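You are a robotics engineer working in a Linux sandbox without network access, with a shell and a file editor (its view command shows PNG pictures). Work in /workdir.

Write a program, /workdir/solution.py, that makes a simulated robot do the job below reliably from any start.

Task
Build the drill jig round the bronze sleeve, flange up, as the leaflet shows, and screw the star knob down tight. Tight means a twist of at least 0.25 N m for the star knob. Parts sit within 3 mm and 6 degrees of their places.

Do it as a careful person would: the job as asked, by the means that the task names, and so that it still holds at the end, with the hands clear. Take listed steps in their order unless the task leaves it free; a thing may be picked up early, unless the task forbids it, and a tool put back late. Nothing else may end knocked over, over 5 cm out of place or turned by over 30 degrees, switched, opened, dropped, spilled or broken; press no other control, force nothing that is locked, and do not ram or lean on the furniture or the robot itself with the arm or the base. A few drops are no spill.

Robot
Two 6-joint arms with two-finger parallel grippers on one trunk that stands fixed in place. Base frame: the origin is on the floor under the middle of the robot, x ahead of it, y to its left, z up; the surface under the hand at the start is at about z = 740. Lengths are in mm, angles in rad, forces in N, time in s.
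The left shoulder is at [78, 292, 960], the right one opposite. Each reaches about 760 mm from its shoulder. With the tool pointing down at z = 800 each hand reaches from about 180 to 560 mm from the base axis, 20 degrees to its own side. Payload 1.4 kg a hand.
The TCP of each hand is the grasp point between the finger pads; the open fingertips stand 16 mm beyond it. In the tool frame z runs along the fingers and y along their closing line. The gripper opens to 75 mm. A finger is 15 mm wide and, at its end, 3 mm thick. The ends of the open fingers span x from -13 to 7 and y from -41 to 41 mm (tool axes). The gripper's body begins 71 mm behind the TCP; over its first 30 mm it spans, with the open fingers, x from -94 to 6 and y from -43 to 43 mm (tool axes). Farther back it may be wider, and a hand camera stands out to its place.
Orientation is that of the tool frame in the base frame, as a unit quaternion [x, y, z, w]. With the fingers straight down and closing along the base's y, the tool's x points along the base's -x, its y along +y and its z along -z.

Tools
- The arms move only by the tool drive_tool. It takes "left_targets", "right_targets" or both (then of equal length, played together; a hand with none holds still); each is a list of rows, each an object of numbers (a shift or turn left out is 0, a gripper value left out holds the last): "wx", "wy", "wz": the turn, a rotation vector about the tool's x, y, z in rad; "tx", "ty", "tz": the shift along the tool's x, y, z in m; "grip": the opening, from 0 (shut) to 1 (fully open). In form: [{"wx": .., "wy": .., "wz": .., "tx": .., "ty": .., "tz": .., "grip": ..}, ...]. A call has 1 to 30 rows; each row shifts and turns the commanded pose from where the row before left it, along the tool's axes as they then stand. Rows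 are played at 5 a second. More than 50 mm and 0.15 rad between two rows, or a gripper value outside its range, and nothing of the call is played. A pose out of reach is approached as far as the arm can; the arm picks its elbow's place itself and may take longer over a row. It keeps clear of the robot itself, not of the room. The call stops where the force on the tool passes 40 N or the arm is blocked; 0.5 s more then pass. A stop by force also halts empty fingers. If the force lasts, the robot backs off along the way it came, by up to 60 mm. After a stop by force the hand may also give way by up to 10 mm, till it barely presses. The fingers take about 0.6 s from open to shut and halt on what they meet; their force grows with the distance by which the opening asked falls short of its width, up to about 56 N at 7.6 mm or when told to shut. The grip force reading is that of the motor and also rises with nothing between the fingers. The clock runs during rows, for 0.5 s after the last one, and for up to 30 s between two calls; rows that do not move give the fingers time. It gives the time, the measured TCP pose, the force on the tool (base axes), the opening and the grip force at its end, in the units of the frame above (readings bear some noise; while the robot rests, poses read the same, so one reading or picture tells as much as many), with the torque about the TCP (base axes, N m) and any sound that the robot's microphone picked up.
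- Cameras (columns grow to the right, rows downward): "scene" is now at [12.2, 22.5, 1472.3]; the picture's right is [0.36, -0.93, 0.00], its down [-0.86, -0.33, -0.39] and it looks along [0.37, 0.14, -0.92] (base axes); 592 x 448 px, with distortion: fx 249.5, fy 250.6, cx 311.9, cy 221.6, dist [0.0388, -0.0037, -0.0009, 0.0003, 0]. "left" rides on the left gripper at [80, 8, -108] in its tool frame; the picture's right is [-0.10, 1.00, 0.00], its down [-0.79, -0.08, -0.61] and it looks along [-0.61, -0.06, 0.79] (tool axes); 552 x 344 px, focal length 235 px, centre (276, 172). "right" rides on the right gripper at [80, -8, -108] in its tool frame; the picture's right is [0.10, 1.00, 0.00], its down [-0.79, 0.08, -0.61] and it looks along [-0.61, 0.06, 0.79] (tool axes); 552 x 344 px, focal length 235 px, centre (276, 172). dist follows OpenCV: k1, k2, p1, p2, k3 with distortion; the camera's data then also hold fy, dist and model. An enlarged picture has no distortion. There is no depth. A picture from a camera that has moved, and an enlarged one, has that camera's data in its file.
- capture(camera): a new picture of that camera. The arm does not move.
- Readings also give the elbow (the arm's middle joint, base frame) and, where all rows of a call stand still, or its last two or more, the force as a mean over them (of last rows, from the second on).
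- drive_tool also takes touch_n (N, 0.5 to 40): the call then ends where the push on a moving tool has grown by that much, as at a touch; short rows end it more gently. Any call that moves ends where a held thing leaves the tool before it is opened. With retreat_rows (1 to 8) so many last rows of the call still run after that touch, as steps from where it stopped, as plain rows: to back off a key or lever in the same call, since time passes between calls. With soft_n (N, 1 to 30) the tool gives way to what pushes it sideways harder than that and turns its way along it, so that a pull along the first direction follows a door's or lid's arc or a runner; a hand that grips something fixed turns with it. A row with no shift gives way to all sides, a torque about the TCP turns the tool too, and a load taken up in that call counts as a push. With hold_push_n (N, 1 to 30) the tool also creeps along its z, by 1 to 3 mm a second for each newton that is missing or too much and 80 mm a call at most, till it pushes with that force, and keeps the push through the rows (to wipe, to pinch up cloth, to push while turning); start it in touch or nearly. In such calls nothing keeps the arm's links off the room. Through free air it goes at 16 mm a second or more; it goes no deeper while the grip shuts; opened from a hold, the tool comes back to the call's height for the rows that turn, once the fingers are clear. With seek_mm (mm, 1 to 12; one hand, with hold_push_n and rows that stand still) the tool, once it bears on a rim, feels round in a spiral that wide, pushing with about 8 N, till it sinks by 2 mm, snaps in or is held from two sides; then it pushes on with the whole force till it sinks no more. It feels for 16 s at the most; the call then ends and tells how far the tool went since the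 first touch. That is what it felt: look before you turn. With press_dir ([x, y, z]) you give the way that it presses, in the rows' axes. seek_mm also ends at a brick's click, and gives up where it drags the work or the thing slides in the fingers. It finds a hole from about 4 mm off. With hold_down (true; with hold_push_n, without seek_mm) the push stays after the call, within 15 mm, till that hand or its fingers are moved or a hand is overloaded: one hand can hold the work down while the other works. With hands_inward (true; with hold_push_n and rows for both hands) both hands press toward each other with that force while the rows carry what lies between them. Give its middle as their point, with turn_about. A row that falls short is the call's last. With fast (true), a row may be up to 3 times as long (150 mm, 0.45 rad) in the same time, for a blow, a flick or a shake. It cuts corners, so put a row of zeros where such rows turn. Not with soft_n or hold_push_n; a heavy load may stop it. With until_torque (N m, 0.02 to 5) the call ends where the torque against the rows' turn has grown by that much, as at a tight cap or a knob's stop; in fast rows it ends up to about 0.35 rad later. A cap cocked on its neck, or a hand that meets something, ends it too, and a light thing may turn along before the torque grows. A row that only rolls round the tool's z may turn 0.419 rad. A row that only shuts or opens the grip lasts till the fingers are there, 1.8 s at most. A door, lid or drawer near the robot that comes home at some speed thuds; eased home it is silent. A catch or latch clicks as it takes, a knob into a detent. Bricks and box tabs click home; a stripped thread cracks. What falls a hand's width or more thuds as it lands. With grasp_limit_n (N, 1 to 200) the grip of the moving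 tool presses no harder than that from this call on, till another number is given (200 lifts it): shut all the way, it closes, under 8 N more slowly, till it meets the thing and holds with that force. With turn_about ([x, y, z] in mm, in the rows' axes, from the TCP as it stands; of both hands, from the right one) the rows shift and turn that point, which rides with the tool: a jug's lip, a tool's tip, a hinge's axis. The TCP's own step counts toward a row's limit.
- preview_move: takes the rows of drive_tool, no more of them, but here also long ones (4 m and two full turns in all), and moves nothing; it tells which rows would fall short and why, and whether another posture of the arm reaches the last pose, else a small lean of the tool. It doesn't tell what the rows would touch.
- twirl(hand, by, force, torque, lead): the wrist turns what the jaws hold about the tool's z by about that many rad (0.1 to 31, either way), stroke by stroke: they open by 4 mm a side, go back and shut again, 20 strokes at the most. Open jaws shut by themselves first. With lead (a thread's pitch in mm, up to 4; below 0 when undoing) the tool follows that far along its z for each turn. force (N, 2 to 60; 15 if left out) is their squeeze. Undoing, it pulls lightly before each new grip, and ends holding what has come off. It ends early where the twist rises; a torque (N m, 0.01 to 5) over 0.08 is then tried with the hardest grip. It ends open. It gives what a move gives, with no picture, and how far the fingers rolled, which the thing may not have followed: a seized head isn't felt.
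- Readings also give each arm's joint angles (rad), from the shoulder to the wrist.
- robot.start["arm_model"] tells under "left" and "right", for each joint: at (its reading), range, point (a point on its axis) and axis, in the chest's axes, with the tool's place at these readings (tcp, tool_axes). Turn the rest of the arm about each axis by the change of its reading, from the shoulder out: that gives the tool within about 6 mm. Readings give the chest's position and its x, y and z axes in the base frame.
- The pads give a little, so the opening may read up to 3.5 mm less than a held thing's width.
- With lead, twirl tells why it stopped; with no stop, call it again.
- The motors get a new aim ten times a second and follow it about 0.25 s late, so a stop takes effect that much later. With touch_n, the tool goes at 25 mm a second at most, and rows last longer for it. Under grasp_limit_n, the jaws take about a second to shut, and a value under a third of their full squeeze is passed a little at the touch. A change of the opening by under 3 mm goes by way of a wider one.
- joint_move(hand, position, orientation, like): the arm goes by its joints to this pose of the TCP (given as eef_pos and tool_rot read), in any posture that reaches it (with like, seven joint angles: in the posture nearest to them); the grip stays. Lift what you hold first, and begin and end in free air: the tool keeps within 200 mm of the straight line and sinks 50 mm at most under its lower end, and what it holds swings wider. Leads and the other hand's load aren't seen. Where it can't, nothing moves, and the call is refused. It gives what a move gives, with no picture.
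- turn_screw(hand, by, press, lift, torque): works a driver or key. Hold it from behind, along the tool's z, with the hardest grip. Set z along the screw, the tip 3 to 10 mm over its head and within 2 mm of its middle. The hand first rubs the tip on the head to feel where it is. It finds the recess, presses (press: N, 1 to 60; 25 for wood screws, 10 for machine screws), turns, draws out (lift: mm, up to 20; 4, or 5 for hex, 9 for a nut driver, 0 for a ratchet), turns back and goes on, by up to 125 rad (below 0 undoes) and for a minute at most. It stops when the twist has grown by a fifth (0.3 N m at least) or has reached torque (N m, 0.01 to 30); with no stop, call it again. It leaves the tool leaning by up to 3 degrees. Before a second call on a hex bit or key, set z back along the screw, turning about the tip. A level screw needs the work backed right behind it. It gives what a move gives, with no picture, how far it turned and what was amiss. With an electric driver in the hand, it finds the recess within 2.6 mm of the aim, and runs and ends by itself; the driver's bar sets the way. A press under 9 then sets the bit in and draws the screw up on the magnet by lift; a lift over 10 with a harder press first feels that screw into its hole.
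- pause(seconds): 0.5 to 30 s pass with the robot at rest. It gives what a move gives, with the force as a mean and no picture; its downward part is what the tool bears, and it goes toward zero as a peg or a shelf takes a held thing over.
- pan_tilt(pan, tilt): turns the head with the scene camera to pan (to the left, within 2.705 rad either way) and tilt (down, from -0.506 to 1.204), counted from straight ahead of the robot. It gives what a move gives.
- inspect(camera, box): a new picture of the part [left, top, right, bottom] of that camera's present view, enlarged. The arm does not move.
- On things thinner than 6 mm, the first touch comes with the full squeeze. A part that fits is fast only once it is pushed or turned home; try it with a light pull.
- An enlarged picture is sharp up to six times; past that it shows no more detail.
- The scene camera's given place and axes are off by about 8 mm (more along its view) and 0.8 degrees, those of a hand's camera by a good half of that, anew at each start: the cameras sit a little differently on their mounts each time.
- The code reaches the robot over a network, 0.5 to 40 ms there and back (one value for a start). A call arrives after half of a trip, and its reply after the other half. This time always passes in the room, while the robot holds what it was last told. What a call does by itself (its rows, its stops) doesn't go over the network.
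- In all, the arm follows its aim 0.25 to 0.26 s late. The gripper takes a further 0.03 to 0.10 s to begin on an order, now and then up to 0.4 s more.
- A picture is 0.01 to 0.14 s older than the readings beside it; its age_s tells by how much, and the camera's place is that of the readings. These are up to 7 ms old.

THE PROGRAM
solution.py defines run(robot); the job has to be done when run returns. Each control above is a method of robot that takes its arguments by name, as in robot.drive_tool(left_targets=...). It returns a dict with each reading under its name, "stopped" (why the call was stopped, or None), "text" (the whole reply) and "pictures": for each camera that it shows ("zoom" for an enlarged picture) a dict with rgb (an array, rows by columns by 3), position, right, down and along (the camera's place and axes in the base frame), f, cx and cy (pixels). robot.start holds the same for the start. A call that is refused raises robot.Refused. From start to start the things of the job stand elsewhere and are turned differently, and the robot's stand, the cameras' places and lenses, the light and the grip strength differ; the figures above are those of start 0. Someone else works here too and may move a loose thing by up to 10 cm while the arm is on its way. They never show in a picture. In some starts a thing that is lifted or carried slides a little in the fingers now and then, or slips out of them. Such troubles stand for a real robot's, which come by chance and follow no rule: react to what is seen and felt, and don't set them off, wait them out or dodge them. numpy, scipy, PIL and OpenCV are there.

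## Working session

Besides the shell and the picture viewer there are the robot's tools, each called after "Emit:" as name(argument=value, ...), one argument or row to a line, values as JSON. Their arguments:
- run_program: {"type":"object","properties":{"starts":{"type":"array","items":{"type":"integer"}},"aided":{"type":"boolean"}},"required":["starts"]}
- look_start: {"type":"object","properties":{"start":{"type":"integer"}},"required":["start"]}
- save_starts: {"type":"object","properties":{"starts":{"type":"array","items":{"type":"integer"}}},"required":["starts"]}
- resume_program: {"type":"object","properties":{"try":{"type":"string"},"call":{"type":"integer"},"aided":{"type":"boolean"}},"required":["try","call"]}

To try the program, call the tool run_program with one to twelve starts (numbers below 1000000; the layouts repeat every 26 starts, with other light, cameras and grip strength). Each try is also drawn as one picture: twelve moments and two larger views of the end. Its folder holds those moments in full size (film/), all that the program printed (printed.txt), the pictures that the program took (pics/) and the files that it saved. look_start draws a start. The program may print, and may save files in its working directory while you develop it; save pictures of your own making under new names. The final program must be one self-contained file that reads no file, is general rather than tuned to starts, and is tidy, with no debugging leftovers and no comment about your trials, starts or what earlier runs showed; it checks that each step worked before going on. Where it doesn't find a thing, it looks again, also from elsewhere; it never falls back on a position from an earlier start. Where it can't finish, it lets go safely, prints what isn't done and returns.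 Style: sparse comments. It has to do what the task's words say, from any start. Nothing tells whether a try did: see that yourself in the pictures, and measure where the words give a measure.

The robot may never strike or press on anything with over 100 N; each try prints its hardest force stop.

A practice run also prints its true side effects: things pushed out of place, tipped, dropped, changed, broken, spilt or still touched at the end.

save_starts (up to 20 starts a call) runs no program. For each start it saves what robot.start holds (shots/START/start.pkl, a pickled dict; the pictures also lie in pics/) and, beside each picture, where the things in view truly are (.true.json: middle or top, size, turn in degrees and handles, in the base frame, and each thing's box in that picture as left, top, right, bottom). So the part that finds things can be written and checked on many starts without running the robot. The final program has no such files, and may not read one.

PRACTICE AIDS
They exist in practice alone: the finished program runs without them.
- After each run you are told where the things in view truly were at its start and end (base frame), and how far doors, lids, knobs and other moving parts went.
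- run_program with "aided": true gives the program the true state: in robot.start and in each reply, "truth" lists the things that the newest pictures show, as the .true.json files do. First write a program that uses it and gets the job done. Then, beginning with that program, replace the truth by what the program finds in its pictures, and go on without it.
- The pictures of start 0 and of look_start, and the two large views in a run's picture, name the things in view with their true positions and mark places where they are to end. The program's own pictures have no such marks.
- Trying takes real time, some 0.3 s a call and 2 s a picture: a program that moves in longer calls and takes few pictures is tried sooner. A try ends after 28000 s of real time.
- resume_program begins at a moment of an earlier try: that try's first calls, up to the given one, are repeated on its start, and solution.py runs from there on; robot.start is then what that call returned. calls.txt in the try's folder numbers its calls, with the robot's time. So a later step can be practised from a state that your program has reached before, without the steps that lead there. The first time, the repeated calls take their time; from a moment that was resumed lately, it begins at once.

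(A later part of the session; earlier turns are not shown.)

```bash
cd /workdir/dev && wc -l *.py && cat files.txt && cat build.sh && cat kin.py
```

```text
   205 arm.py
    50 cal.py
    42 dbg.py
    35 e1.py
    29 e10.py
    18 e2.py
    34 e3.py
    32 e4.py
    19 e5.py
    16 e6.py
    44 e7.py
    24 e8.py
    29 e9.py
    20 err1.py
    33 err2.py
    42 exp_base.py
    57 fing.py
   492 job.py
   331 job_old.py
   492 job_v1.py
   112 kin.py
    16 kv.py
    13 mont.py
    13 off.py
   134 parts.py
   240 plan.py
    13 plan0.py
    31 plan1.py
    28 plan2.py
   195 plan_v1.py
    46 pshapes.py
   212 see.py
   172 see_v1.py
    30 sv0.py
    14 sv1.py
     8 t.py
    11 t1.py
    13 tools.py
   291 vis.py
   213 world.py
   119 world_old.py
   214 world_v1.py
  4182 total
kin.py vis.py parts.py arm.py see.py world.py plan.py job.py dbg.py
#!/bin/bash
cd /workdir/dev; cat "$@" > ../solution.py; python3 -m pyflakes ../solution.py 2>/dev/null; python3 -c "import ast;ast.parse(open('../solution.py').read())"
from collections import namedtuple
from functools import lru_cache

import cv2
import numpy as np
from scipy.optimize import least_squares
from scipy.spatial import ConvexHull, cKDTree
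from scipy.spatial.transform import Rotation as Rot

UP = np.array([0.0, 0.0, 1.0])
SIDE = {"left": 1.0, "right": -1.0}
UPPER, FORE, FORE_BEND = 264.0, 252.24, 0.2402
WRIST, HAND, HAND_OFF = 73.9, 166.4, 44.0
Q_LOW = np.array([-2.5, -1.53, 0.30, -1.535, -1.5, -2.059])
Q_HIGH = np.array([2.5, 2.05, 3.05, 1.535, 1.5, 2.059])


def rot(v):
    return Rot.from_rotvec(v).as_matrix()


def rotvec(R):
    return Rot.from_matrix(R).as_rotvec()


def rx(a):
    c, s = np.cos(a), np.sin(a)
    return np.array([[1, 0, 0], [0, c, -s], [0, s, c]])


def ry(a):
    c, s = np.cos(a), np.sin(a)
    return np.array([[c, 0, s], [0, 1, 0], [-s, 0, c]])


def rz(a):
    c, s = np.cos(a), np.sin(a)
    return np.array([[c, -s, 0], [s, c, 0], [0, 0, 1]])


def pose(R=None, p=(0, 0, 0)):
    T = np.eye(4)
    if R is not None:
        T[:3, :3] = R
    T[:3, 3] = p
    return T


def inv(T):
    return pose(T[:3, :3].T, -T[:3, :3].T @ T[:3, 3])


def apply(T, P):
    return np.asarray(P, float) @ T[:3, :3].T + T[:3, 3]


def unit(v):
    return v / np.linalg.norm(v)


def wrap(a, period=2 * np.pi):
    return (a + period / 2) % period - period / 2


def tool_axes(yaw, lean=0.0):
    """Fingers down, camera behind them as seen along yaw, tips leaning forward."""
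    return rz(yaw) @ ry(np.pi - lean)


def chain(hand, q):
    """Points and axes of the six joints, and the tool's pose."""
    R = rz(q[0])
    y = R[:, 1]
    p0 = np.array([60.0, 300.0 * SIDE[hand], 960.0])
    p1 = p0 + 20 * R[:, 0]
    p2 = p1 + UPPER * (R @ ry(q[1]))[:, 2]
    p3 = p2 + FORE * (R @ ry(q[1] + q[2] - FORE_BEND))[:, 2]
    R = R @ ry(q[1] + q[2] + q[3])
    p4 = p3 + WRIST * R[:, 2]
    x = R[:, 0]
    R = R @ rx(q[4]) @ rz(q[5])
    T = pose(R, p4 + HAND * R[:, 2] + HAND_OFF * R[:, 0])
    return np.array([p0, p1, p2, p3, p4, p4]), np.array([UP, y, y, y, x, R[:, 2]]), T


def fk(hand, q):
    return chain(hand, q)[2]


def jacobian(hand, q):
    P, A, T = chain(hand, q)
    return np.vstack([np.cross(A, T[:3, 3] - P).T, A.T])


def ik(hand, T, stretch=False):
    R = T[:3, :3]
    w = T[:3, 3] - HAND * R[:, 2] - HAND_OFF * R[:, 0] - [60.0, 300.0 * SIDE[hand], 960.0]
    yaw = np.arctan2(w[1], w[0])
    L = rz(-yaw) @ R
    pitch = np.arctan2(L[0, 2], L[2, 2]) % (2 * np.pi)
    side = -np.arcsin(np.clip(L[1, 2], -1, 1))
    roll = np.arctan2(L[1, 0], L[1, 1])
    r = np.hypot(w[0], w[1]) - 20 - WRIST * np.sin(pitch)
    z = w[2] - WRIST * np.cos(pitch)
    c = (r * r + z * z - UPPER ** 2 - FORE ** 2) / (2 * UPPER * FORE)
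    if abs(c) > 1 and not stretch:
        return None
    c = np.clip(c, -1, 0.998 if stretch else 1)
    bend = np.arccos(c)
    q1 = np.arctan2(r, z) - np.arctan2(FORE * np.sin(bend), UPPER + FORE * c)
    q2 = bend + FORE_BEND
    return np.array([yaw, q1, q2, pitch - q1 - q2, side, roll])
```

```bash
cd /workdir/dev && cat vis.py parts.py
```

```text
class Picture:
    """One picture; `place` is its camera's pose in whatever frame the things are given in."""

    def __init__(self, data, place=None):
        self.rgb = np.asarray(data["rgb"])
        self.f, self.centre = data["f"], np.array([data["cx"], data["cy"]])
        axes = np.array([data["right"], data["down"], data["along"]]).T
        self.place = pose(Rot.from_matrix(axes).as_matrix(), data["position"]) if place is None else place
        self.size = np.array(self.rgb.shape[1::-1])
        self._smooth = {}

    def project(self, P):
        c = (np.asarray(P, float) - self.place[:3, 3]) @ self.place[:3, :3]
        return self.centre + self.f * c[..., :2] / np.maximum(c[..., 2:], 1.0)

    def ray(self, uv):
        d = (np.asarray(uv, float) - self.centre) / self.f
        return np.concatenate([d, np.ones_like(d[..., :1])], -1) @ self.place[:3, :3].T

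    def on_level(self, uv, z):
        d = self.ray(uv)
        return self.place[:3, 3] + d * ((z - self.place[2, 3]) / np.minimum(d[..., 2:], -1e-3))

    def inside(self, uv, border=0.0):
        return np.all((uv >= border + 0.5) & (uv <= self.size - border - 0.5), -1)

    def channels(self, blur):
        """Log brightness and two log colour ratios."""
        if blur not in self._smooth:
            v = np.log(cv2.GaussianBlur(self.rgb.astype(np.float32), (0, 0), blur) + 12.0)
            self._smooth[blur] = np.dstack([v.mean(2), v[..., 0] - v[..., 1], v[..., 2] - v[..., 1]])
        return self._smooth[blur]

    def sample(self, image, uv):
        flat = (uv.reshape(-1, 2) - 0.5).astype(np.float32)
        n = len(flat)
        flat = np.vstack([flat, np.zeros((-n % 1024, 2), np.float32)]).reshape(-1, 1024, 2)
        out = cv2.remap(image, flat, None, cv2.INTER_LINEAR, borderMode=cv2.BORDER_REPLICATE)
        return out.reshape(-1, *image.shape[2:])[:n].reshape(*uv.shape[:-1], *image.shape[2:])


def span_in_planes(eye, d, normals, offsets):
    """Where the rays eye + t d lie inside a convex body."""
    rate = d @ normals.T
    rate = np.where(np.abs(rate) < 1e-9, 1e-9, rate)
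    t = (offsets - normals @ eye) / rate
    return np.where(rate < 0, t, -np.inf).max(1), np.where(rate > 0, t, np.inf).min(1)


def span_in_tube(eye, d, xy, r):
    o = eye[:2] - xy
    a = (d[:, :2] ** 2).sum(1) + 1e-12
    b = d[:, :2] @ o
    disc = b * b - a * (o @ o - r * r)
    root = np.sqrt(np.maximum(disc, 0))
    return np.where(disc > 0, (-b - root) / a, np.inf), np.where(disc > 0, (-b + root) / a, -np.inf)


LEVELS = np.array([[0, 0, 1.0], [0, 0, -1.0]])


class Shape:
    """Edges and solid bodies of a thing, in its own frame."""

    def __init__(self, height=0.0):
        self.height = height
        self.circles, self.lines, self.tubes, self.bodies = [], [], [], []
        self.skin, self.steps = np.zeros((0, 3)), []

    def circle(self, r, z, weight=1.0, xy=(0, 0)):
        self.circles.append((np.array([*xy, z], float), r, weight))
        return self

    def outline(self, corners, z, weight=1.0):
        P = np.c_[corners, np.full(len(corners), z)]
        self.lines += [(a, b, weight) for a, b in zip(P, np.roll(P, -1, 0))]
        return self

    def tube(self, r, z0, z1, weight=1.0, bore=0.0, xy=(0, 0)):
        xy = np.array(xy, float)
        self.tubes.append((xy, r, z0, z1, weight))
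        self.bodies.append((LEVELS, np.array([z1, -z0]), (xy, r), [(xy, bore)] if bore else []))
        a = np.linspace(0, 2 * np.pi, max(10, int(r)), endpoint=False)
        return self.clothe(xy + r * np.c_[np.cos(a), np.sin(a)], z0, z1)

    def slab(self, corners, z0, z1, holes=()):
        side = np.roll(corners, -1, 0) - corners
        n = np.c_[side[:, 1], -side[:, 0], np.zeros(len(side))] / np.hypot(*side.T)[:, None]
        offsets = np.r_[(n[:, :2] * corners).sum(1), z1, -z0]
        self.bodies.append((np.vstack([n, LEVELS]), offsets, None, [(np.array(xy, float), r) for xy, r in holes]))
        rim = np.vstack([np.linspace(a, a + d, int(np.hypot(*d) / 8) + 1, endpoint=False) for a, d in zip(corners, side)])
        return self.clothe(rim, z0, z1).clothe(np.vstack([rim[::2] * 0.66, rim[::3] * 0.33]), z1, z1)

    def clothe(self, rim, z0, z1):
        levels = np.linspace(z0, z1, int(np.ceil((z1 - z0) / 12)) + 1)
        self.skin = np.vstack([self.skin] + [np.c_[rim, np.full(len(rim), z)] for z in levels])
        return self

    def hull(self, points):
        planes = np.unique(ConvexHull(points).equations.round(4), axis=0)
        self.bodies.append((planes[:, :3], -planes[:, 3], None, []))
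        self.skin = np.vstack([self.skin, points])
        return self

    def add(self, other, shift):
        d = np.array(shift, float)
        self.circles += [(c + d, r, w) for c, r, w in other.circles]
        self.lines += [(a + d, b + d, w) for a, b, w in other.lines]
        self.tubes += [(xy + d[:2], r, z0 + d[2], z1 + d[2], w) for xy, r, z0, z1, w in other.tubes]
        self.bodies += [(n, o + n @ d, round_ and (round_[0] + d[:2], round_[1]), [(xy + d[:2], r) for xy, r in holes])
                        for n, o, round_, holes in other.bodies]
        self.skin = np.vstack([self.skin, other.skin + d])
        return self

    def distance(self, P):
        """A lower bound on how far the nearest of the points is from the solid."""
        best = np.inf
        for normals, offsets, round_, _ in self.bodies:
            d = (normals @ P.T - offsets[:, None]).max(0)
            if round_:
                d = np.maximum(d, np.hypot(*(P[:, :2] - round_[0]).T) - round_[1])
            best = min(best, d.min(initial=np.inf))
        return best

    def edges(self, eye, step):
        """Points, tangents and weights along all edges, and along the tubes' outlines as seen from eye."""
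        lines, out = list(self.lines), []
        for xy, r, z0, z1, weight in self.tubes:
            o = eye[:2] - xy
            if weight and np.hypot(*o) > r:
                for turn in (1, -1):
                    a = np.arctan2(o[1], o[0]) + turn * np.arccos(r / np.hypot(*o))
                    p = xy + r * np.array([np.cos(a), np.sin(a)])
                    lines.append((np.r_[p, z0], np.r_[p, z1], weight))
        for a, b, weight in lines:
            n = max(1, int(np.linalg.norm(b - a) / step))
            s = (np.arange(n)[:, None] + 0.5) / n
            out.append(np.c_[a + s * (b - a), np.tile(unit(b - a), (n, 1)), np.full(n, weight)])
        for c, r, weight in self.circles:
            a = np.linspace(0, 2 * np.pi, max(12, int(2 * np.pi * r / step)), endpoint=False)
            e = np.c_[np.cos(a), np.sin(a), 0 * a]
            out.append(np.c_[c + r * e, np.cross(UP, e), np.full(len(a), weight)])
        out = np.vstack(out)
        return out[:, :3], out[:, 3:6], out[:, 6]

    def hides(self, eye, P, grow=-0.15):
        d = P - eye
        hidden = np.zeros(len(P), bool)
        for normals, offsets, round_, holes in self.bodies:
            t0, t1 = span_in_planes(eye, d, normals, offsets + grow)
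            if round_:
                a, b = span_in_tube(eye, d, round_[0], round_[1] + grow)
                t0, t1 = np.maximum(t0, a), np.minimum(t1, b)
            t1 = np.minimum(t1, 1.0)
            hit = np.maximum(t0, 0.0) < t1
            for xy, r in holes:
                a, b = span_in_tube(eye, d, xy, r - grow)
                hit &= ~((a <= t0) & (b >= t1))
            hidden |= hit
        return hidden


def visible_edges(pic, shape, T, covers, spacing):
    """Edge points of the shape at T that no body of it or of covers (shape, pose, margin) hides."""
    eye = apply(inv(T), pic.place[:3, 3])
    mm_per_px = np.linalg.norm(eye - [0, 0, shape.height / 2]) / pic.f
    P, tangent, weight = shape.edges(eye, max(spacing * mm_per_px, 0.5))
    keep = ~shape.hides(eye, P)
    for other, U, margin in covers:
        back = inv(U)
        keep &= ~other.hides(apply(back, pic.place[:3, 3]), apply(back @ T, P), margin)
    return P[keep], tangent[keep], weight[keep]


def image_normals(pic, T, P, tangent):
    uv = pic.project(apply(T, P))
    t = pic.project(apply(T, P + 0.1 * tangent)) - uv
    t /= np.linalg.norm(t, axis=1, keepdims=True) + 1e-12
    return uv, np.c_[-t[:, 1], t[:, 0]]


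def edge_peaks(pic, uv, normal, reach, blur):
    """Offsets and strengths of the strongest colour steps across each model edge point."""
    pitch = max(0.5, blur / 2)
    s = np.arange(-reach - 2 * pitch, reach + 2.5 * pitch, pitch)
    along = np.c_[normal[:, 1], -normal[:, 0]]
    at = uv[:, None] + s[:, None] * normal[:, None]
    profile = sum(pic.sample(pic.channels(blur), at + k * blur * along[:, None]) for k in (-1.5, 0, 1.5)) / 3
    g = np.linalg.norm(profile[:, 2:] - profile[:, :-2], axis=2) * (np.hypot(blur, 0.8) / (2 * pitch))
    a, b, c = g[:, :-2], g[:, 1:-1], g[:, 2:]
    peak = np.where((b > a) & (b >= c), b, 0)
    offset = s[2:-2] + pitch * 0.5 * (a - c) / np.minimum(a - 2 * b + c, -1e-9)
    best = np.argsort(-peak, 1)[:, :4]
    peak = np.take_along_axis(peak, best, 1)
    return np.where(peak > 0, np.take_along_axis(offset, best, 1), 0), peak ** 2 / (peak ** 2 + EDGE_STEP ** 2)


EDGE_STEP = 0.035


def nudge(T, x, pivot):
    """Shift T by x[:3] and turn it by x[3:] about its own point pivot, all along its own axes."""
    R = rot(x[3:])
    return T @ pose(R, x[:3] + pivot - R @ pivot)


class Fit:
    def __init__(self, T, support, seen, cov):
        self.T, self.support, self.seen, self.cov = T, support, seen, cov


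def fit_shape(pic, shape, T, spread, covers=(), reach=8.0, prior=None, axes=np.eye(3)):
    """Pose of the shape that lays its edges on the picture's edges, searching reach pixels wide.

    spread: how far (mm, rad) it is expected from prior along and about axes."""
    prior = T if prior is None else prior
    pivot = np.array([0, 0, shape.height / 2])
    A = np.kron(np.eye(2), axes.T @ T[:3, :3]) / np.asarray(spread, float)[:, None]
    stiff = A.T @ A
    widths = [w for w in (reach, reach / 1.6, reach / 2.5, reach / 4, reach / 6) if w > 2.6] + [2.5, 2.0]
    for width in widths:
        blur = 2.5 if width > 12 else 1.5 if width > 5 else 0.8
        P, tangent, weight = visible_edges(pic, shape, T, covers, 4.0)
        uv, normal = image_normals(pic, T, P, tangent)
        ok = pic.inside(uv, 3)
        if ok.sum() < 3:
            return Fit(T, 0.0, 0, None)
        P, uv, normal, weight = P[ok], uv[ok], normal[ok], weight[ok]
        J = np.stack([((pic.project(apply(nudge(T, e, pivot), P)) - uv) * normal).sum(1) / 1e-3
                      for e in 1e-3 * np.eye(6)], 1)
        offset, strength = edge_peaks(pic, uv, normal, width, blur)
        D = inv(prior) @ T
        off_prior = np.r_[apply(D, pivot) - pivot, rotvec(D[:3, :3])]
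        x = np.zeros(6)
        for sigma in np.geomspace(width / 2, max(width / 5, 0.5), 5):
            miss = offset - (J @ x)[:, None]
            like = strength * np.exp(-0.5 * (miss / sigma) ** 2)
            share = like / (like.sum(1, keepdims=True) + 0.25) * weight[:, None] / (8 * sigma ** 2)
            H = J.T @ (J * share.sum(1)[:, None]) + stiff
            x = np.linalg.solve(H, J.T @ (share * offset).sum(1) - stiff @ off_prior)
        T = nudge(T, x, pivot)
    hit = (strength * np.exp(-0.5 * ((offset - (J @ x)[:, None]) / 0.9) ** 2)).max(1)
    return Fit(T, float(hit @ weight / weight.sum()), len(weight), np.linalg.inv(H))


def edge_score(pic, uv, normal, blur):
    """How strong the colour step across each point is, 0 to 1."""
    key = ("steps", blur)
    if key not in pic._smooth:
        c = pic.channels(blur)
        gx, gy = (cv2.Sobel(c, -1, *k, ksize=3, scale=np.hypot(blur, 0.8) / 8) for k in ((1, 0), (0, 1)))
        pic._smooth[key] = np.dstack([(gx * gx).sum(2), 2 * (gx * gy).sum(2), (gy * gy).sum(2)])
    m = pic.sample(pic._smooth[key], uv)
    across = m[..., 0] * normal[:, 0] ** 2 + m[..., 1] * normal[:, 0] * normal[:, 1] + m[..., 2] * normal[:, 1] ** 2
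    along = m[..., 0] + m[..., 2] - across
    return np.maximum(across - 2 * along, 0) / (across + EDGE_STEP ** 2) * pic.inside(uv)


def scan(pic, shape, poses, radius, covers=(), keep=3):
    """Slide the shape level from each pose, up to radius; the places where its edges match best."""
    hits = []
    for T in poses:
        P, tangent, weight = visible_edges(pic, shape, T, covers, 3.0)
        if len(P) < 8:
            continue
        pick = np.linspace(0, len(P) - 1, min(len(P), 120)).astype(int)
        P, weight = P[pick], weight[pick]
        normal = image_normals(pic, T, P, tangent[pick])[1]
        W = apply(T, P)
        mm_per_px = np.linalg.norm(W.mean(0) - pic.place[:3, 3]) / pic.f
        blur = 2.5 if np.ptp(pic.project(W), axis=0).max() > 90 else 1.5 if np.ptp(pic.project(W), axis=0).max() > 35 else 0.8
        step = max(1.2 * blur * mm_per_px, radius / 45)
        g = np.arange(-int(radius / step), int(radius / step) + 1) * step
        shifts = np.stack([*np.meshgrid(g, g, indexing="ij"), np.zeros((len(g),) * 2)], -1)
        score = (edge_score(pic, pic.project(W + shifts[:, :, None]), normal, blur) @ weight / weight.sum()).astype(np.float32)
        tops = np.argwhere(score >= cv2.dilate(score, np.ones((5, 5), np.uint8)))
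        for i, j in tops[np.argsort(-score[tuple(tops.T)])[:keep]]:
            hits.append((score[i, j], pose(T[:3, :3], T[:3, 3] + shifts[i, j])))
    return sorted(hits, key=lambda h: -h[0])[:keep]


def search(pic, shape, poses, radius, spread, covers=(), reach=8.0, keep=3, slack=0.0):
    """The best fit from the first pose and from the best places within radius of all.

    slack: what each mm costs that its lowest point ends above or below that of the first pose."""
    starts = poses[:1] + [T for _, T in scan(pic, shape, poses, radius, covers, keep)]
    level = apply(poses[0], shape.skin)[:, 2].min()
    return max((fit_shape(pic, shape, T, spread, covers, reach) for T in starts),
               key=lambda f: f.support - slack * abs(apply(f.T, shape.skin)[:, 2].min() - level))


def clipped(length, width, cut):
    a, b = length / 2, width / 2
    half = [(a, cut - b), (a, b - cut), (a - cut, b), (cut - a, b)]
    return np.array(half + [(-x, -y) for x, y in half], float)


def drum(r, z0, z1, bevel, bore, mouth, shape=None):
    """A bored cylinder with bevelled rims."""
    s = (shape or Shape(z1)).tube(r, z0 + bevel, z1 - bevel, bore=bore)
    s.circle(r, z0 + bevel).circle(r, z1 - bevel).circle(r - bevel, z1, 0.5).circle(r - bevel, z0, 0.5)
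    return s.circle(bore + mouth, z1, 0.7).circle(bore, z1 - mouth).circle(bore + mouth, z0, 0.7).circle(bore, z0 + mouth)


def base_shape():
    s, rim = Shape(120), clipped(160, 90, 12)
    s.slab(rim, 0, 19.4, [((x, 0), 6.7) for x in (-PILLAR_X, PILLAR_X)]).outline(rim, 19.4).outline(rim, 0.8, 0.5)
    for x in (-PILLAR_X, PILLAR_X):
        s.circle(6.2, 19, 1, (x, 0)).circle(7.2, 20, 0.5, (x, 0))
    s.tube(9.6, 20, 87.5).circle(9.6, 20, 0.5).circle(9.6, 87.5).circle(6.5, 91, 0.5)
    return s.tube(5, 87.5, STUD_TOP - 1.2).circle(5, STUD_TOP - 1.2).circle(3.8, STUD_TOP)


def sleeve_shape():
    s = Shape(62).tube(16.8, 0.2, 49, bore=9.7).circle(16.8, 0.2).circle(11, 0, 0.7).circle(9.7, 1.3)
    return drum(29, 49, 62, 1, 9.7, 1.3, s)


def pillar_shape():
    s = Shape(101).tube(10.5, 13.6, 86.4).circle(10.5, 13.6).circle(10.5, 86.4)
    s.tube(6, 1.5, 13.6).circle(6, 1.5).circle(4.5, 0).circle(6, 13, 0.5)
    return s.tube(6, 86.4, 99.5).circle(6, 99.5).circle(4.5, 101).circle(6, 87.5, 0.5)


def plate_shape():
    holes = [((0, 0), 5.4)] + [((k * x, 0), r) for k in (1, -1) for x, r in ((PILLAR_X, 6.3), (BUSH_X, 5.2))]
    s, rim = Shape(12), clipped(144, 50, 8)
    s.slab(rim, 0.6, 11.4, holes).outline(rim, 11.4).outline(rim, 0.6)
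    for xy, r in holes:
        s.circle(r, 10.7, 1, xy).circle(r + 1.3, 12, 0.5, xy).circle(r, 1.3, 1, xy)
    return s


def bush_shape():
    s = Shape(24).tube(5.2, 0.2, 11).circle(5.2, 0.2).circle(2.5, 0, 0.5)
    return drum(8.5, 11, 24, 0.6, 2.5, 1.5, s)


def knob_shape():
    a = np.linspace(0, 2 * np.pi, 60, endpoint=False)
    star = (21 + 2 * np.cos(6 * a))[:, None] * np.c_[np.cos(a), np.sin(a)]
    s = Shape(26).outline(star, 25).outline(star, 13.1).tube(11.8, 0, 13.1, bore=5.3).circle(11.8, 0.5)
    s.circle(5.3, 25.5).circle(5.3, 0.5).tube(19, 13.1, 25, 0, bore=5.3)
    for lobe in star[::10]:
        s.tube(6, 13.1, 25, 0, xy=lobe * 16.8 / 23)
    return s


def holder_shape():
    rim = clipped(212, 50, 3.7)
    s = Shape(20).slab(rim, 0, 18.5).outline(rim, 18.5).outline(rim, 1.5, 0.5)
    for x in HOLDER_X:
        s.circle(6.5, 20, 1, (x, 0))
    return s


def leaflet_shape():
    face = np.array([[0, -210, 0], [0, 210, 0], [142, 210, 261], [142, -210, 261]], float)
    s = Shape(120).hull(np.vstack([face + [0.5, 0, 0], box([200], (-210, 210), [0])]))
    s.lines = [(a, b, 1.0) for a, b in zip(face, np.roll(face, -1, 0))]
    s.skin = np.array([(k * 14.2, y, k * 26.1) for k in np.arange(0, 10.1, 0.5) for y in range(-210, 211, 14)])
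    return s


def box(x, y, z):
    return np.array([(a, b, c) for a in x for b in y for c in z], float)


PILLAR_X, BUSH_X, STUD_TOP, HOLDER_X = 56.0, 22.2, 148.0, (-84, -28, 28, 84)
SHAPES = {"base": base_shape(), "ring": drum(21, 0, 12, 0.6, 10.2, 1.0), "sleeve": sleeve_shape(),
          "pillar": pillar_shape(), "plate": plate_shape(), "bush": bush_shape(),
          "collar": drum(12, 0, 26, 0.6, 5.3, 1.2), "knob": knob_shape(), "holder": holder_shape(),
          "leaflet": leaflet_shape()}
STUD = Shape().tube(9.6, 20, 90).tube(5, 90, STUD_TOP)
# Per kind: width between the fingers, height of the fingertips over its foot, turn after which it looks the same.
GRIPS = {"base": (19, 68, 0), "ring": (42, 2.5, 0), "sleeve": (58, 47, 0), "pillar": (21, 62, 0),
         "plate": (50, 2.5, np.pi), "bush": (16, 13, 0), "collar": (24, 11, 0), "knob": (41, 11, np.pi / 3)}
WEIGHTS = {"base": 22.0, "ring": 1.0, "sleeve": 5.1, "pillar": 2.3, "plate": 2.2, "bush": 0.2, "collar": 0.7, "knob": 0.3}

# The leaflet's steps: kind, place on the base (x, height of its foot), heights where it has to find a hole or pin.
Step = namedtuple("Step", "kind x seat entries")
STEPS = [Step("ring", 0, 20, (STUD_TOP, 90)), Step("sleeve", 0, 32, (STUD_TOP, 90)),
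         Step("pillar", PILLAR_X, 6, (20,)), Step("pillar", -PILLAR_X, 6, (20,)),
         Step("plate", 0, 94, (STUD_TOP, 107)), Step("bush", BUSH_X, 95, (106,)), Step("bush", -BUSH_X, 95, (106,)),
         Step("collar", 0, 106, (STUD_TOP,)), Step("knob", 0, 132, (STUD_TOP,))]


@lru_cache(maxsize=None)
def built(count):
    """The jig's shape after that many steps."""
    s = Shape(120).add(SHAPES["base"], (0, 0, 0))
    for step in STEPS[:count]:
        s.add(SHAPES[step.kind], (step.x, 0, step.seat)).steps.append(step)
    return s


def look_height(step):
    """The height of a part's foot at which it and the fingers are clear of the jig wherever exactly that stands."""
    return max(step.entries[0] + 20, STUD_TOP + 15 - GRIPS[step.kind][1])


# A finger's outline as its camera sees it, for a shut gripper.
FINGER = np.array([[7.5, 21.3, -48], [7.1, 7.6, -14.6], [7.1, 2.6, 13], [6.4, 0, 13], [-3.7, 0, 13],
                   [-16.8, 0.1, -1.5], [-54.8, 2.8, -43]])


@lru_cache(maxsize=None)
def hand_shape(width, whole=True):
    """The fingers opened to that many mm, in the tool frame; if whole, with body, camera and wrist."""
    s = Shape()
    knuckle = box((-29, 7.1), (0, 7.6), [-14.6])
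    for side in (1, -1):
        def placed(P):
            return (P + [0, width / 2, 0]) * [1, side, 1]
        s.hull(placed(np.vstack([box((-3.7, 7.1), (0, 2.8), [15 if whole else 13]), knuckle])))
        s.hull(placed(np.vstack([knuckle, box((-60, 7.5), (0, 21.3), [-48])])))
        s.hull(placed(np.vstack([box((-60, 7.5), (0, 21.3), [-48]), box((-92, 7.5), (0, 24), (-57, -70))])))
        s.lines += [(a, b, 1.0) for a, b in zip(placed(FINGER), placed(FINGER[1:]))]
    if not whole:
        return s
    s.hull(box((-94, 7), (-45, 45), (-68, -101))).hull(box((-78, -10), (-36, 36), (-101, -270)))
    s.hull(box((-17, 80), (-14, 14), (-134, -117)))
    return s.hull(box((-13, 13), (-22, 22), (-14, 17)) @ ry(-0.66).T + [88, 0, -122])
```

```bash
cd /workdir/dev && cat arm.py
```

```text
TABLE = 740.0
MOUNT = {"left": pose(rot([-0.49606, -0.54801, 1.60175]), [79.8, 7.7, -108.3]),
         "right": pose(rot([-0.53347, -0.48423, 1.4158]), [79.8, -7.7, -108.3])}
FRICTION = np.array([5, 13, 13, 9, 8, 7]) * 1e-3
STIFFNESS = np.array([80, 80, 80, 10, 10, 10]) * 1e3
SHAKE = FRICTION * [1, 1, -1, 1, 1, 1]


class Setback(Exception):
    """A step went wrong in a way that calls for a new look and another go."""


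def blend(A, B, s):
    return pose(A[:3, :3] @ rot(s * rotvec(A[:3, :3].T @ B[:3, :3])), A[:3, 3] + s * (B[:3, 3] - A[:3, 3]))


def shifted(T, d):
    return pose(T[:3, :3], T[:3, 3] + d)


def steps_between(A, B, step, turn):
    angle = np.linalg.norm(rotvec(A[:3, :3].T @ B[:3, :3]))
    return int(max(1, np.ceil(np.linalg.norm(B[:3, 3] - A[:3, 3]) / step), np.ceil(angle / turn)))


def tremble(path, first, last):
    sizes = np.linspace(first, last, len(path))
    return [q + SHAKE * size * (-1) ** k for k, (q, size) in enumerate(zip(path, sizes))] + path[-1:] * 2


class Arm:
    """One arm. Its methods take and give true poses; `offsets` are what its joint readings lack."""

    def __init__(self, robot, hand):
        self.robot, self.hand = robot, hand
        self.shoulder = np.array([60.0, 300.0 * SIDE[hand]])
        self.offsets, self.mount = np.zeros(6), MOUNT[hand]
        self.finger_mount, self.sightings = None, []
        self.reply = robot.start
        self.opening, self.load = 75, None
        self.force, self.force_at = np.zeros(3), np.zeros(3)
        self.resync()

    def read_pose(self):
        return pose(Rot.from_quat(self.reply[self.hand + "_tool_rot"]).as_matrix(), self.reply[self.hand + "_eef_pos"])

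    def read_joints(self):
        return ik(self.hand, self.read_pose(), stretch=True)

    def resync(self):
        self.order, self.trim, self.force = self.read_pose(), np.zeros(6), np.zeros(3)
        self.aim = self.joints()

    def joints(self):
        return self.read_joints() + self.offsets

    def pose(self):
        return fk(self.hand, self.joints())

    def target(self):
        return fk(self.hand, self.aim)

    def width(self):
        return self.reply[self.hand + "_gripper_width"]

    def solve(self, T, slack=0.02):
        q = ik(self.hand, T)
        if q is None:
            return None
        low, high = np.minimum(q, q - self.offsets), np.maximum(q, q - self.offsets)
        in_range = np.all(low > Q_LOW + slack) and np.all(high < Q_HIGH - slack)
        return q if in_range and self.trunk_room(q) > 0 else None

    def trunk_room(self, q):
        """How far the hand is from the zone where the robot guards its own frame."""
        P = apply(fk(self.hand, q - self.offsets), hand_shape(75).skin)
        return (P[:, 0] + 0.6 * np.maximum(P[:, 2] - 900, 0)).min() - 170

    def nearest(self, T):
        low, high = Q_LOW + np.maximum(self.offsets, 0), Q_HIGH + np.minimum(self.offsets, 0)
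        return np.clip(ik(self.hand, T, stretch=True), low, high)

    def lead(self, q, force):
        """How far the soft joints must be led past q to exert that force at the tool's point force_at."""
        P, axes, T = chain(self.hand, q)
        return np.cross(axes, apply(T, self.force_at) - P) @ force / STIFFNESS

    def play(self, path, opening=None, force=None, **options):
        """Drive through a list of joint angles, one row each, while the exerted force goes over to a new one."""
        if opening is not None:
            self.opening = opening
        forces = np.linspace(self.force, self.force if force is None else force, max(len(path) - 3, 2))
        self.force = forces[-1]
        orders = []
        for k, q in enumerate(path):
            last = orders[-1] if orders else self.order
            lead = self.lead(q, forces[min(k, len(forces) - 1)])
            goal = fk(self.hand, np.clip(q - self.offsets + self.trim + lead, Q_LOW, Q_HIGH))
            n = steps_between(last, goal, 48, 0.145)
            orders += [blend(last, goal, k / n) for k in range(1, n + 1)]
        for first in range(0, len(orders), 30):
            rows = []
            for T in orders[first:first + 30]:
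                D = inv(self.order) @ T
                values = np.r_[rotvec(D[:3, :3]), D[:3, 3] / 1000, self.opening / 75]
                rows.append(dict(zip(("wx", "wy", "wz", "tx", "ty", "tz", "grip"), map(float, values))))
                self.order = T
            self.reply = self.robot.drive_tool(**{self.hand + "_targets": rows}, **options)
            trace(self)  #D
            if self.reply["stopped"] or "out of reach" in self.reply["text"]:
                print("STOP", self.reply["clock"], self.reply["stopped"], [l for l in self.reply["text"].split("\n") if "reach" in l])  #D
                self.resync()
                if self.load and "left the tool" in self.reply["text"]:
                    raise Setback(f"the {self.load.thing.kind} slipped out")
                return False
        self.aim = path[-1]
        return True

    def line(self, A, B, step):
        n = steps_between(A, B, step, 0.1)
        return [self.nearest(blend(A, B, k / n)) for k in range(1, n + 1)]

    def straight(self, T, step=20.0, **options):
        return self.play(self.line(self.target(), T, step), **options)

    def ease(self, T, step=2.5, size=1.2, force=None):
        """A slow straight move with a tremble that keeps the joints from sticking."""
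        path = self.line(self.target(), T, step)
        return self.play(tremble(path + path[-1:] * 4, size, size), force=force)

    def settle(self, T, tip=(0, 0, 0), within=0.6, level=2.0, first=2.4):
        """Come to rest at T, till the point tip of the tool is that near its place sideways and in height."""
        q = self.nearest(T)
        T = fk(self.hand, q)
        path = self.line(self.target(), T, 10) + tremble([q] * int(first * 5), first, 0.5)
        for _ in range(7):
            if not self.play(path):
                return False
            now = self.pose()
            miss = apply(now, tip) - apply(T, tip)
            turn = np.linalg.norm(rotvec(now[:3, :3].T @ T[:3, :3]))
            if np.hypot(*miss[:2]) < within and abs(miss[2]) < level and turn < 0.015:
                break
            self.trim = np.clip(self.trim + 0.8 * (q - self.joints()), -0.1, 0.1)
            path = tremble([q] * 4, 1.3, 0.9)
        SETTLE.append((_, within, *miss, turn, q[2]))  #D
        return True

    def grip(self, opening, **options):
        return self.play([self.aim] * 4, opening, **options)

    def photo(self, box):
        pic = Picture(self.robot.inspect(camera=self.hand, box=[float(v) for v in box])["pictures"]["zoom"])
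        pic.joints, pic.tool = self.read_joints(), self.pose()
        pic.place = pic.tool @ self.mount
        return pic

    def zoom(self, points, margin=12.0):
        """An enlarged picture that holds the points and a margin in mm round them."""
        local = apply(inv(self.pose() @ self.mount), points)
        depth = np.maximum(local[:, 2:], 30.0)
        uv, pad = [276, 172] + 235 * local[:, :2] / depth, 235 * margin / depth
        frame = np.array([552.0, 344.0])
        low, high = np.clip((uv - pad).min(0), 0, frame), np.clip((uv + pad).max(0), 0, frame)
        size = frame * np.clip(((high - low) / frame).max(), 1 / 6, 1)
        corner = np.clip((low + high - size) / 2, 0, frame - size)
        return self.photo([*corner, *(corner + size)])

    def find_fingers(self):
        """How the camera sits on the gripper, from the open fingers' outlines."""
        pic = self.photo([156, 100, 396, 250])
        pic.place = MOUNT[self.hand]
        fingers = Shape()
        fingers.lines = hand_shape(75).lines
        fits = [fit_shape(pic, fingers, T, [4, 4, 4, 0.004, 0.004, 0.004], reach=10, prior=np.eye(4))
                for _, T in scan(pic, fingers, [pose(p=[0, 0, z]) for z in range(-12, 13, 3)], 14)]
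        best = max(fits, key=lambda f: f.support)
        print("fingers", self.hand, round(best.support, 2), best.T[:3, 3])  #D
        if best.support > 0.7:
            self.mount = self.finger_mount = inv(best.T) @ MOUNT[self.hand]
        return best.support > 0.7

    def calibrate(self):
        """Joint offsets that make all sightings show a base that stands still and upright on the table."""
        stands = list({id(s.stand): s.stand for s in self.sightings}.values())

        def mount(x):
            return pose(rot(x[6:9] * 0.005)) @ self.finger_mount

        def misses(x):
            out = [x]
            for s in self.sightings:
                k = 9 + 3 * [id(p) for p in stands].index(id(s.stand))
                T, mm, rad = s.stand
                base = T @ pose(rz(x[k + 2] * rad), [x[k] * mm, x[k + 1] * mm, 0])
                D = inv(base) @ fk(self.hand, s.joints + x[:6] * 0.035) @ mount(x) @ s.in_camera
                out.append(s.weight @ np.r_[apply(D, 60 * UP) - 60 * UP, rotvec(D[:3, :3])])
            return np.concatenate(out)

        found = least_squares(misses, np.zeros(9 + 3 * len(stands)), loss="soft_l1", f_scale=2.0)
        self.aim = self.aim + found.x[:6] * 0.035 - self.offsets
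        self.offsets, self.mount = found.x[:6] * 0.035, mount(found.x)
        return np.abs(found.fun[len(found.x):]).max()
```

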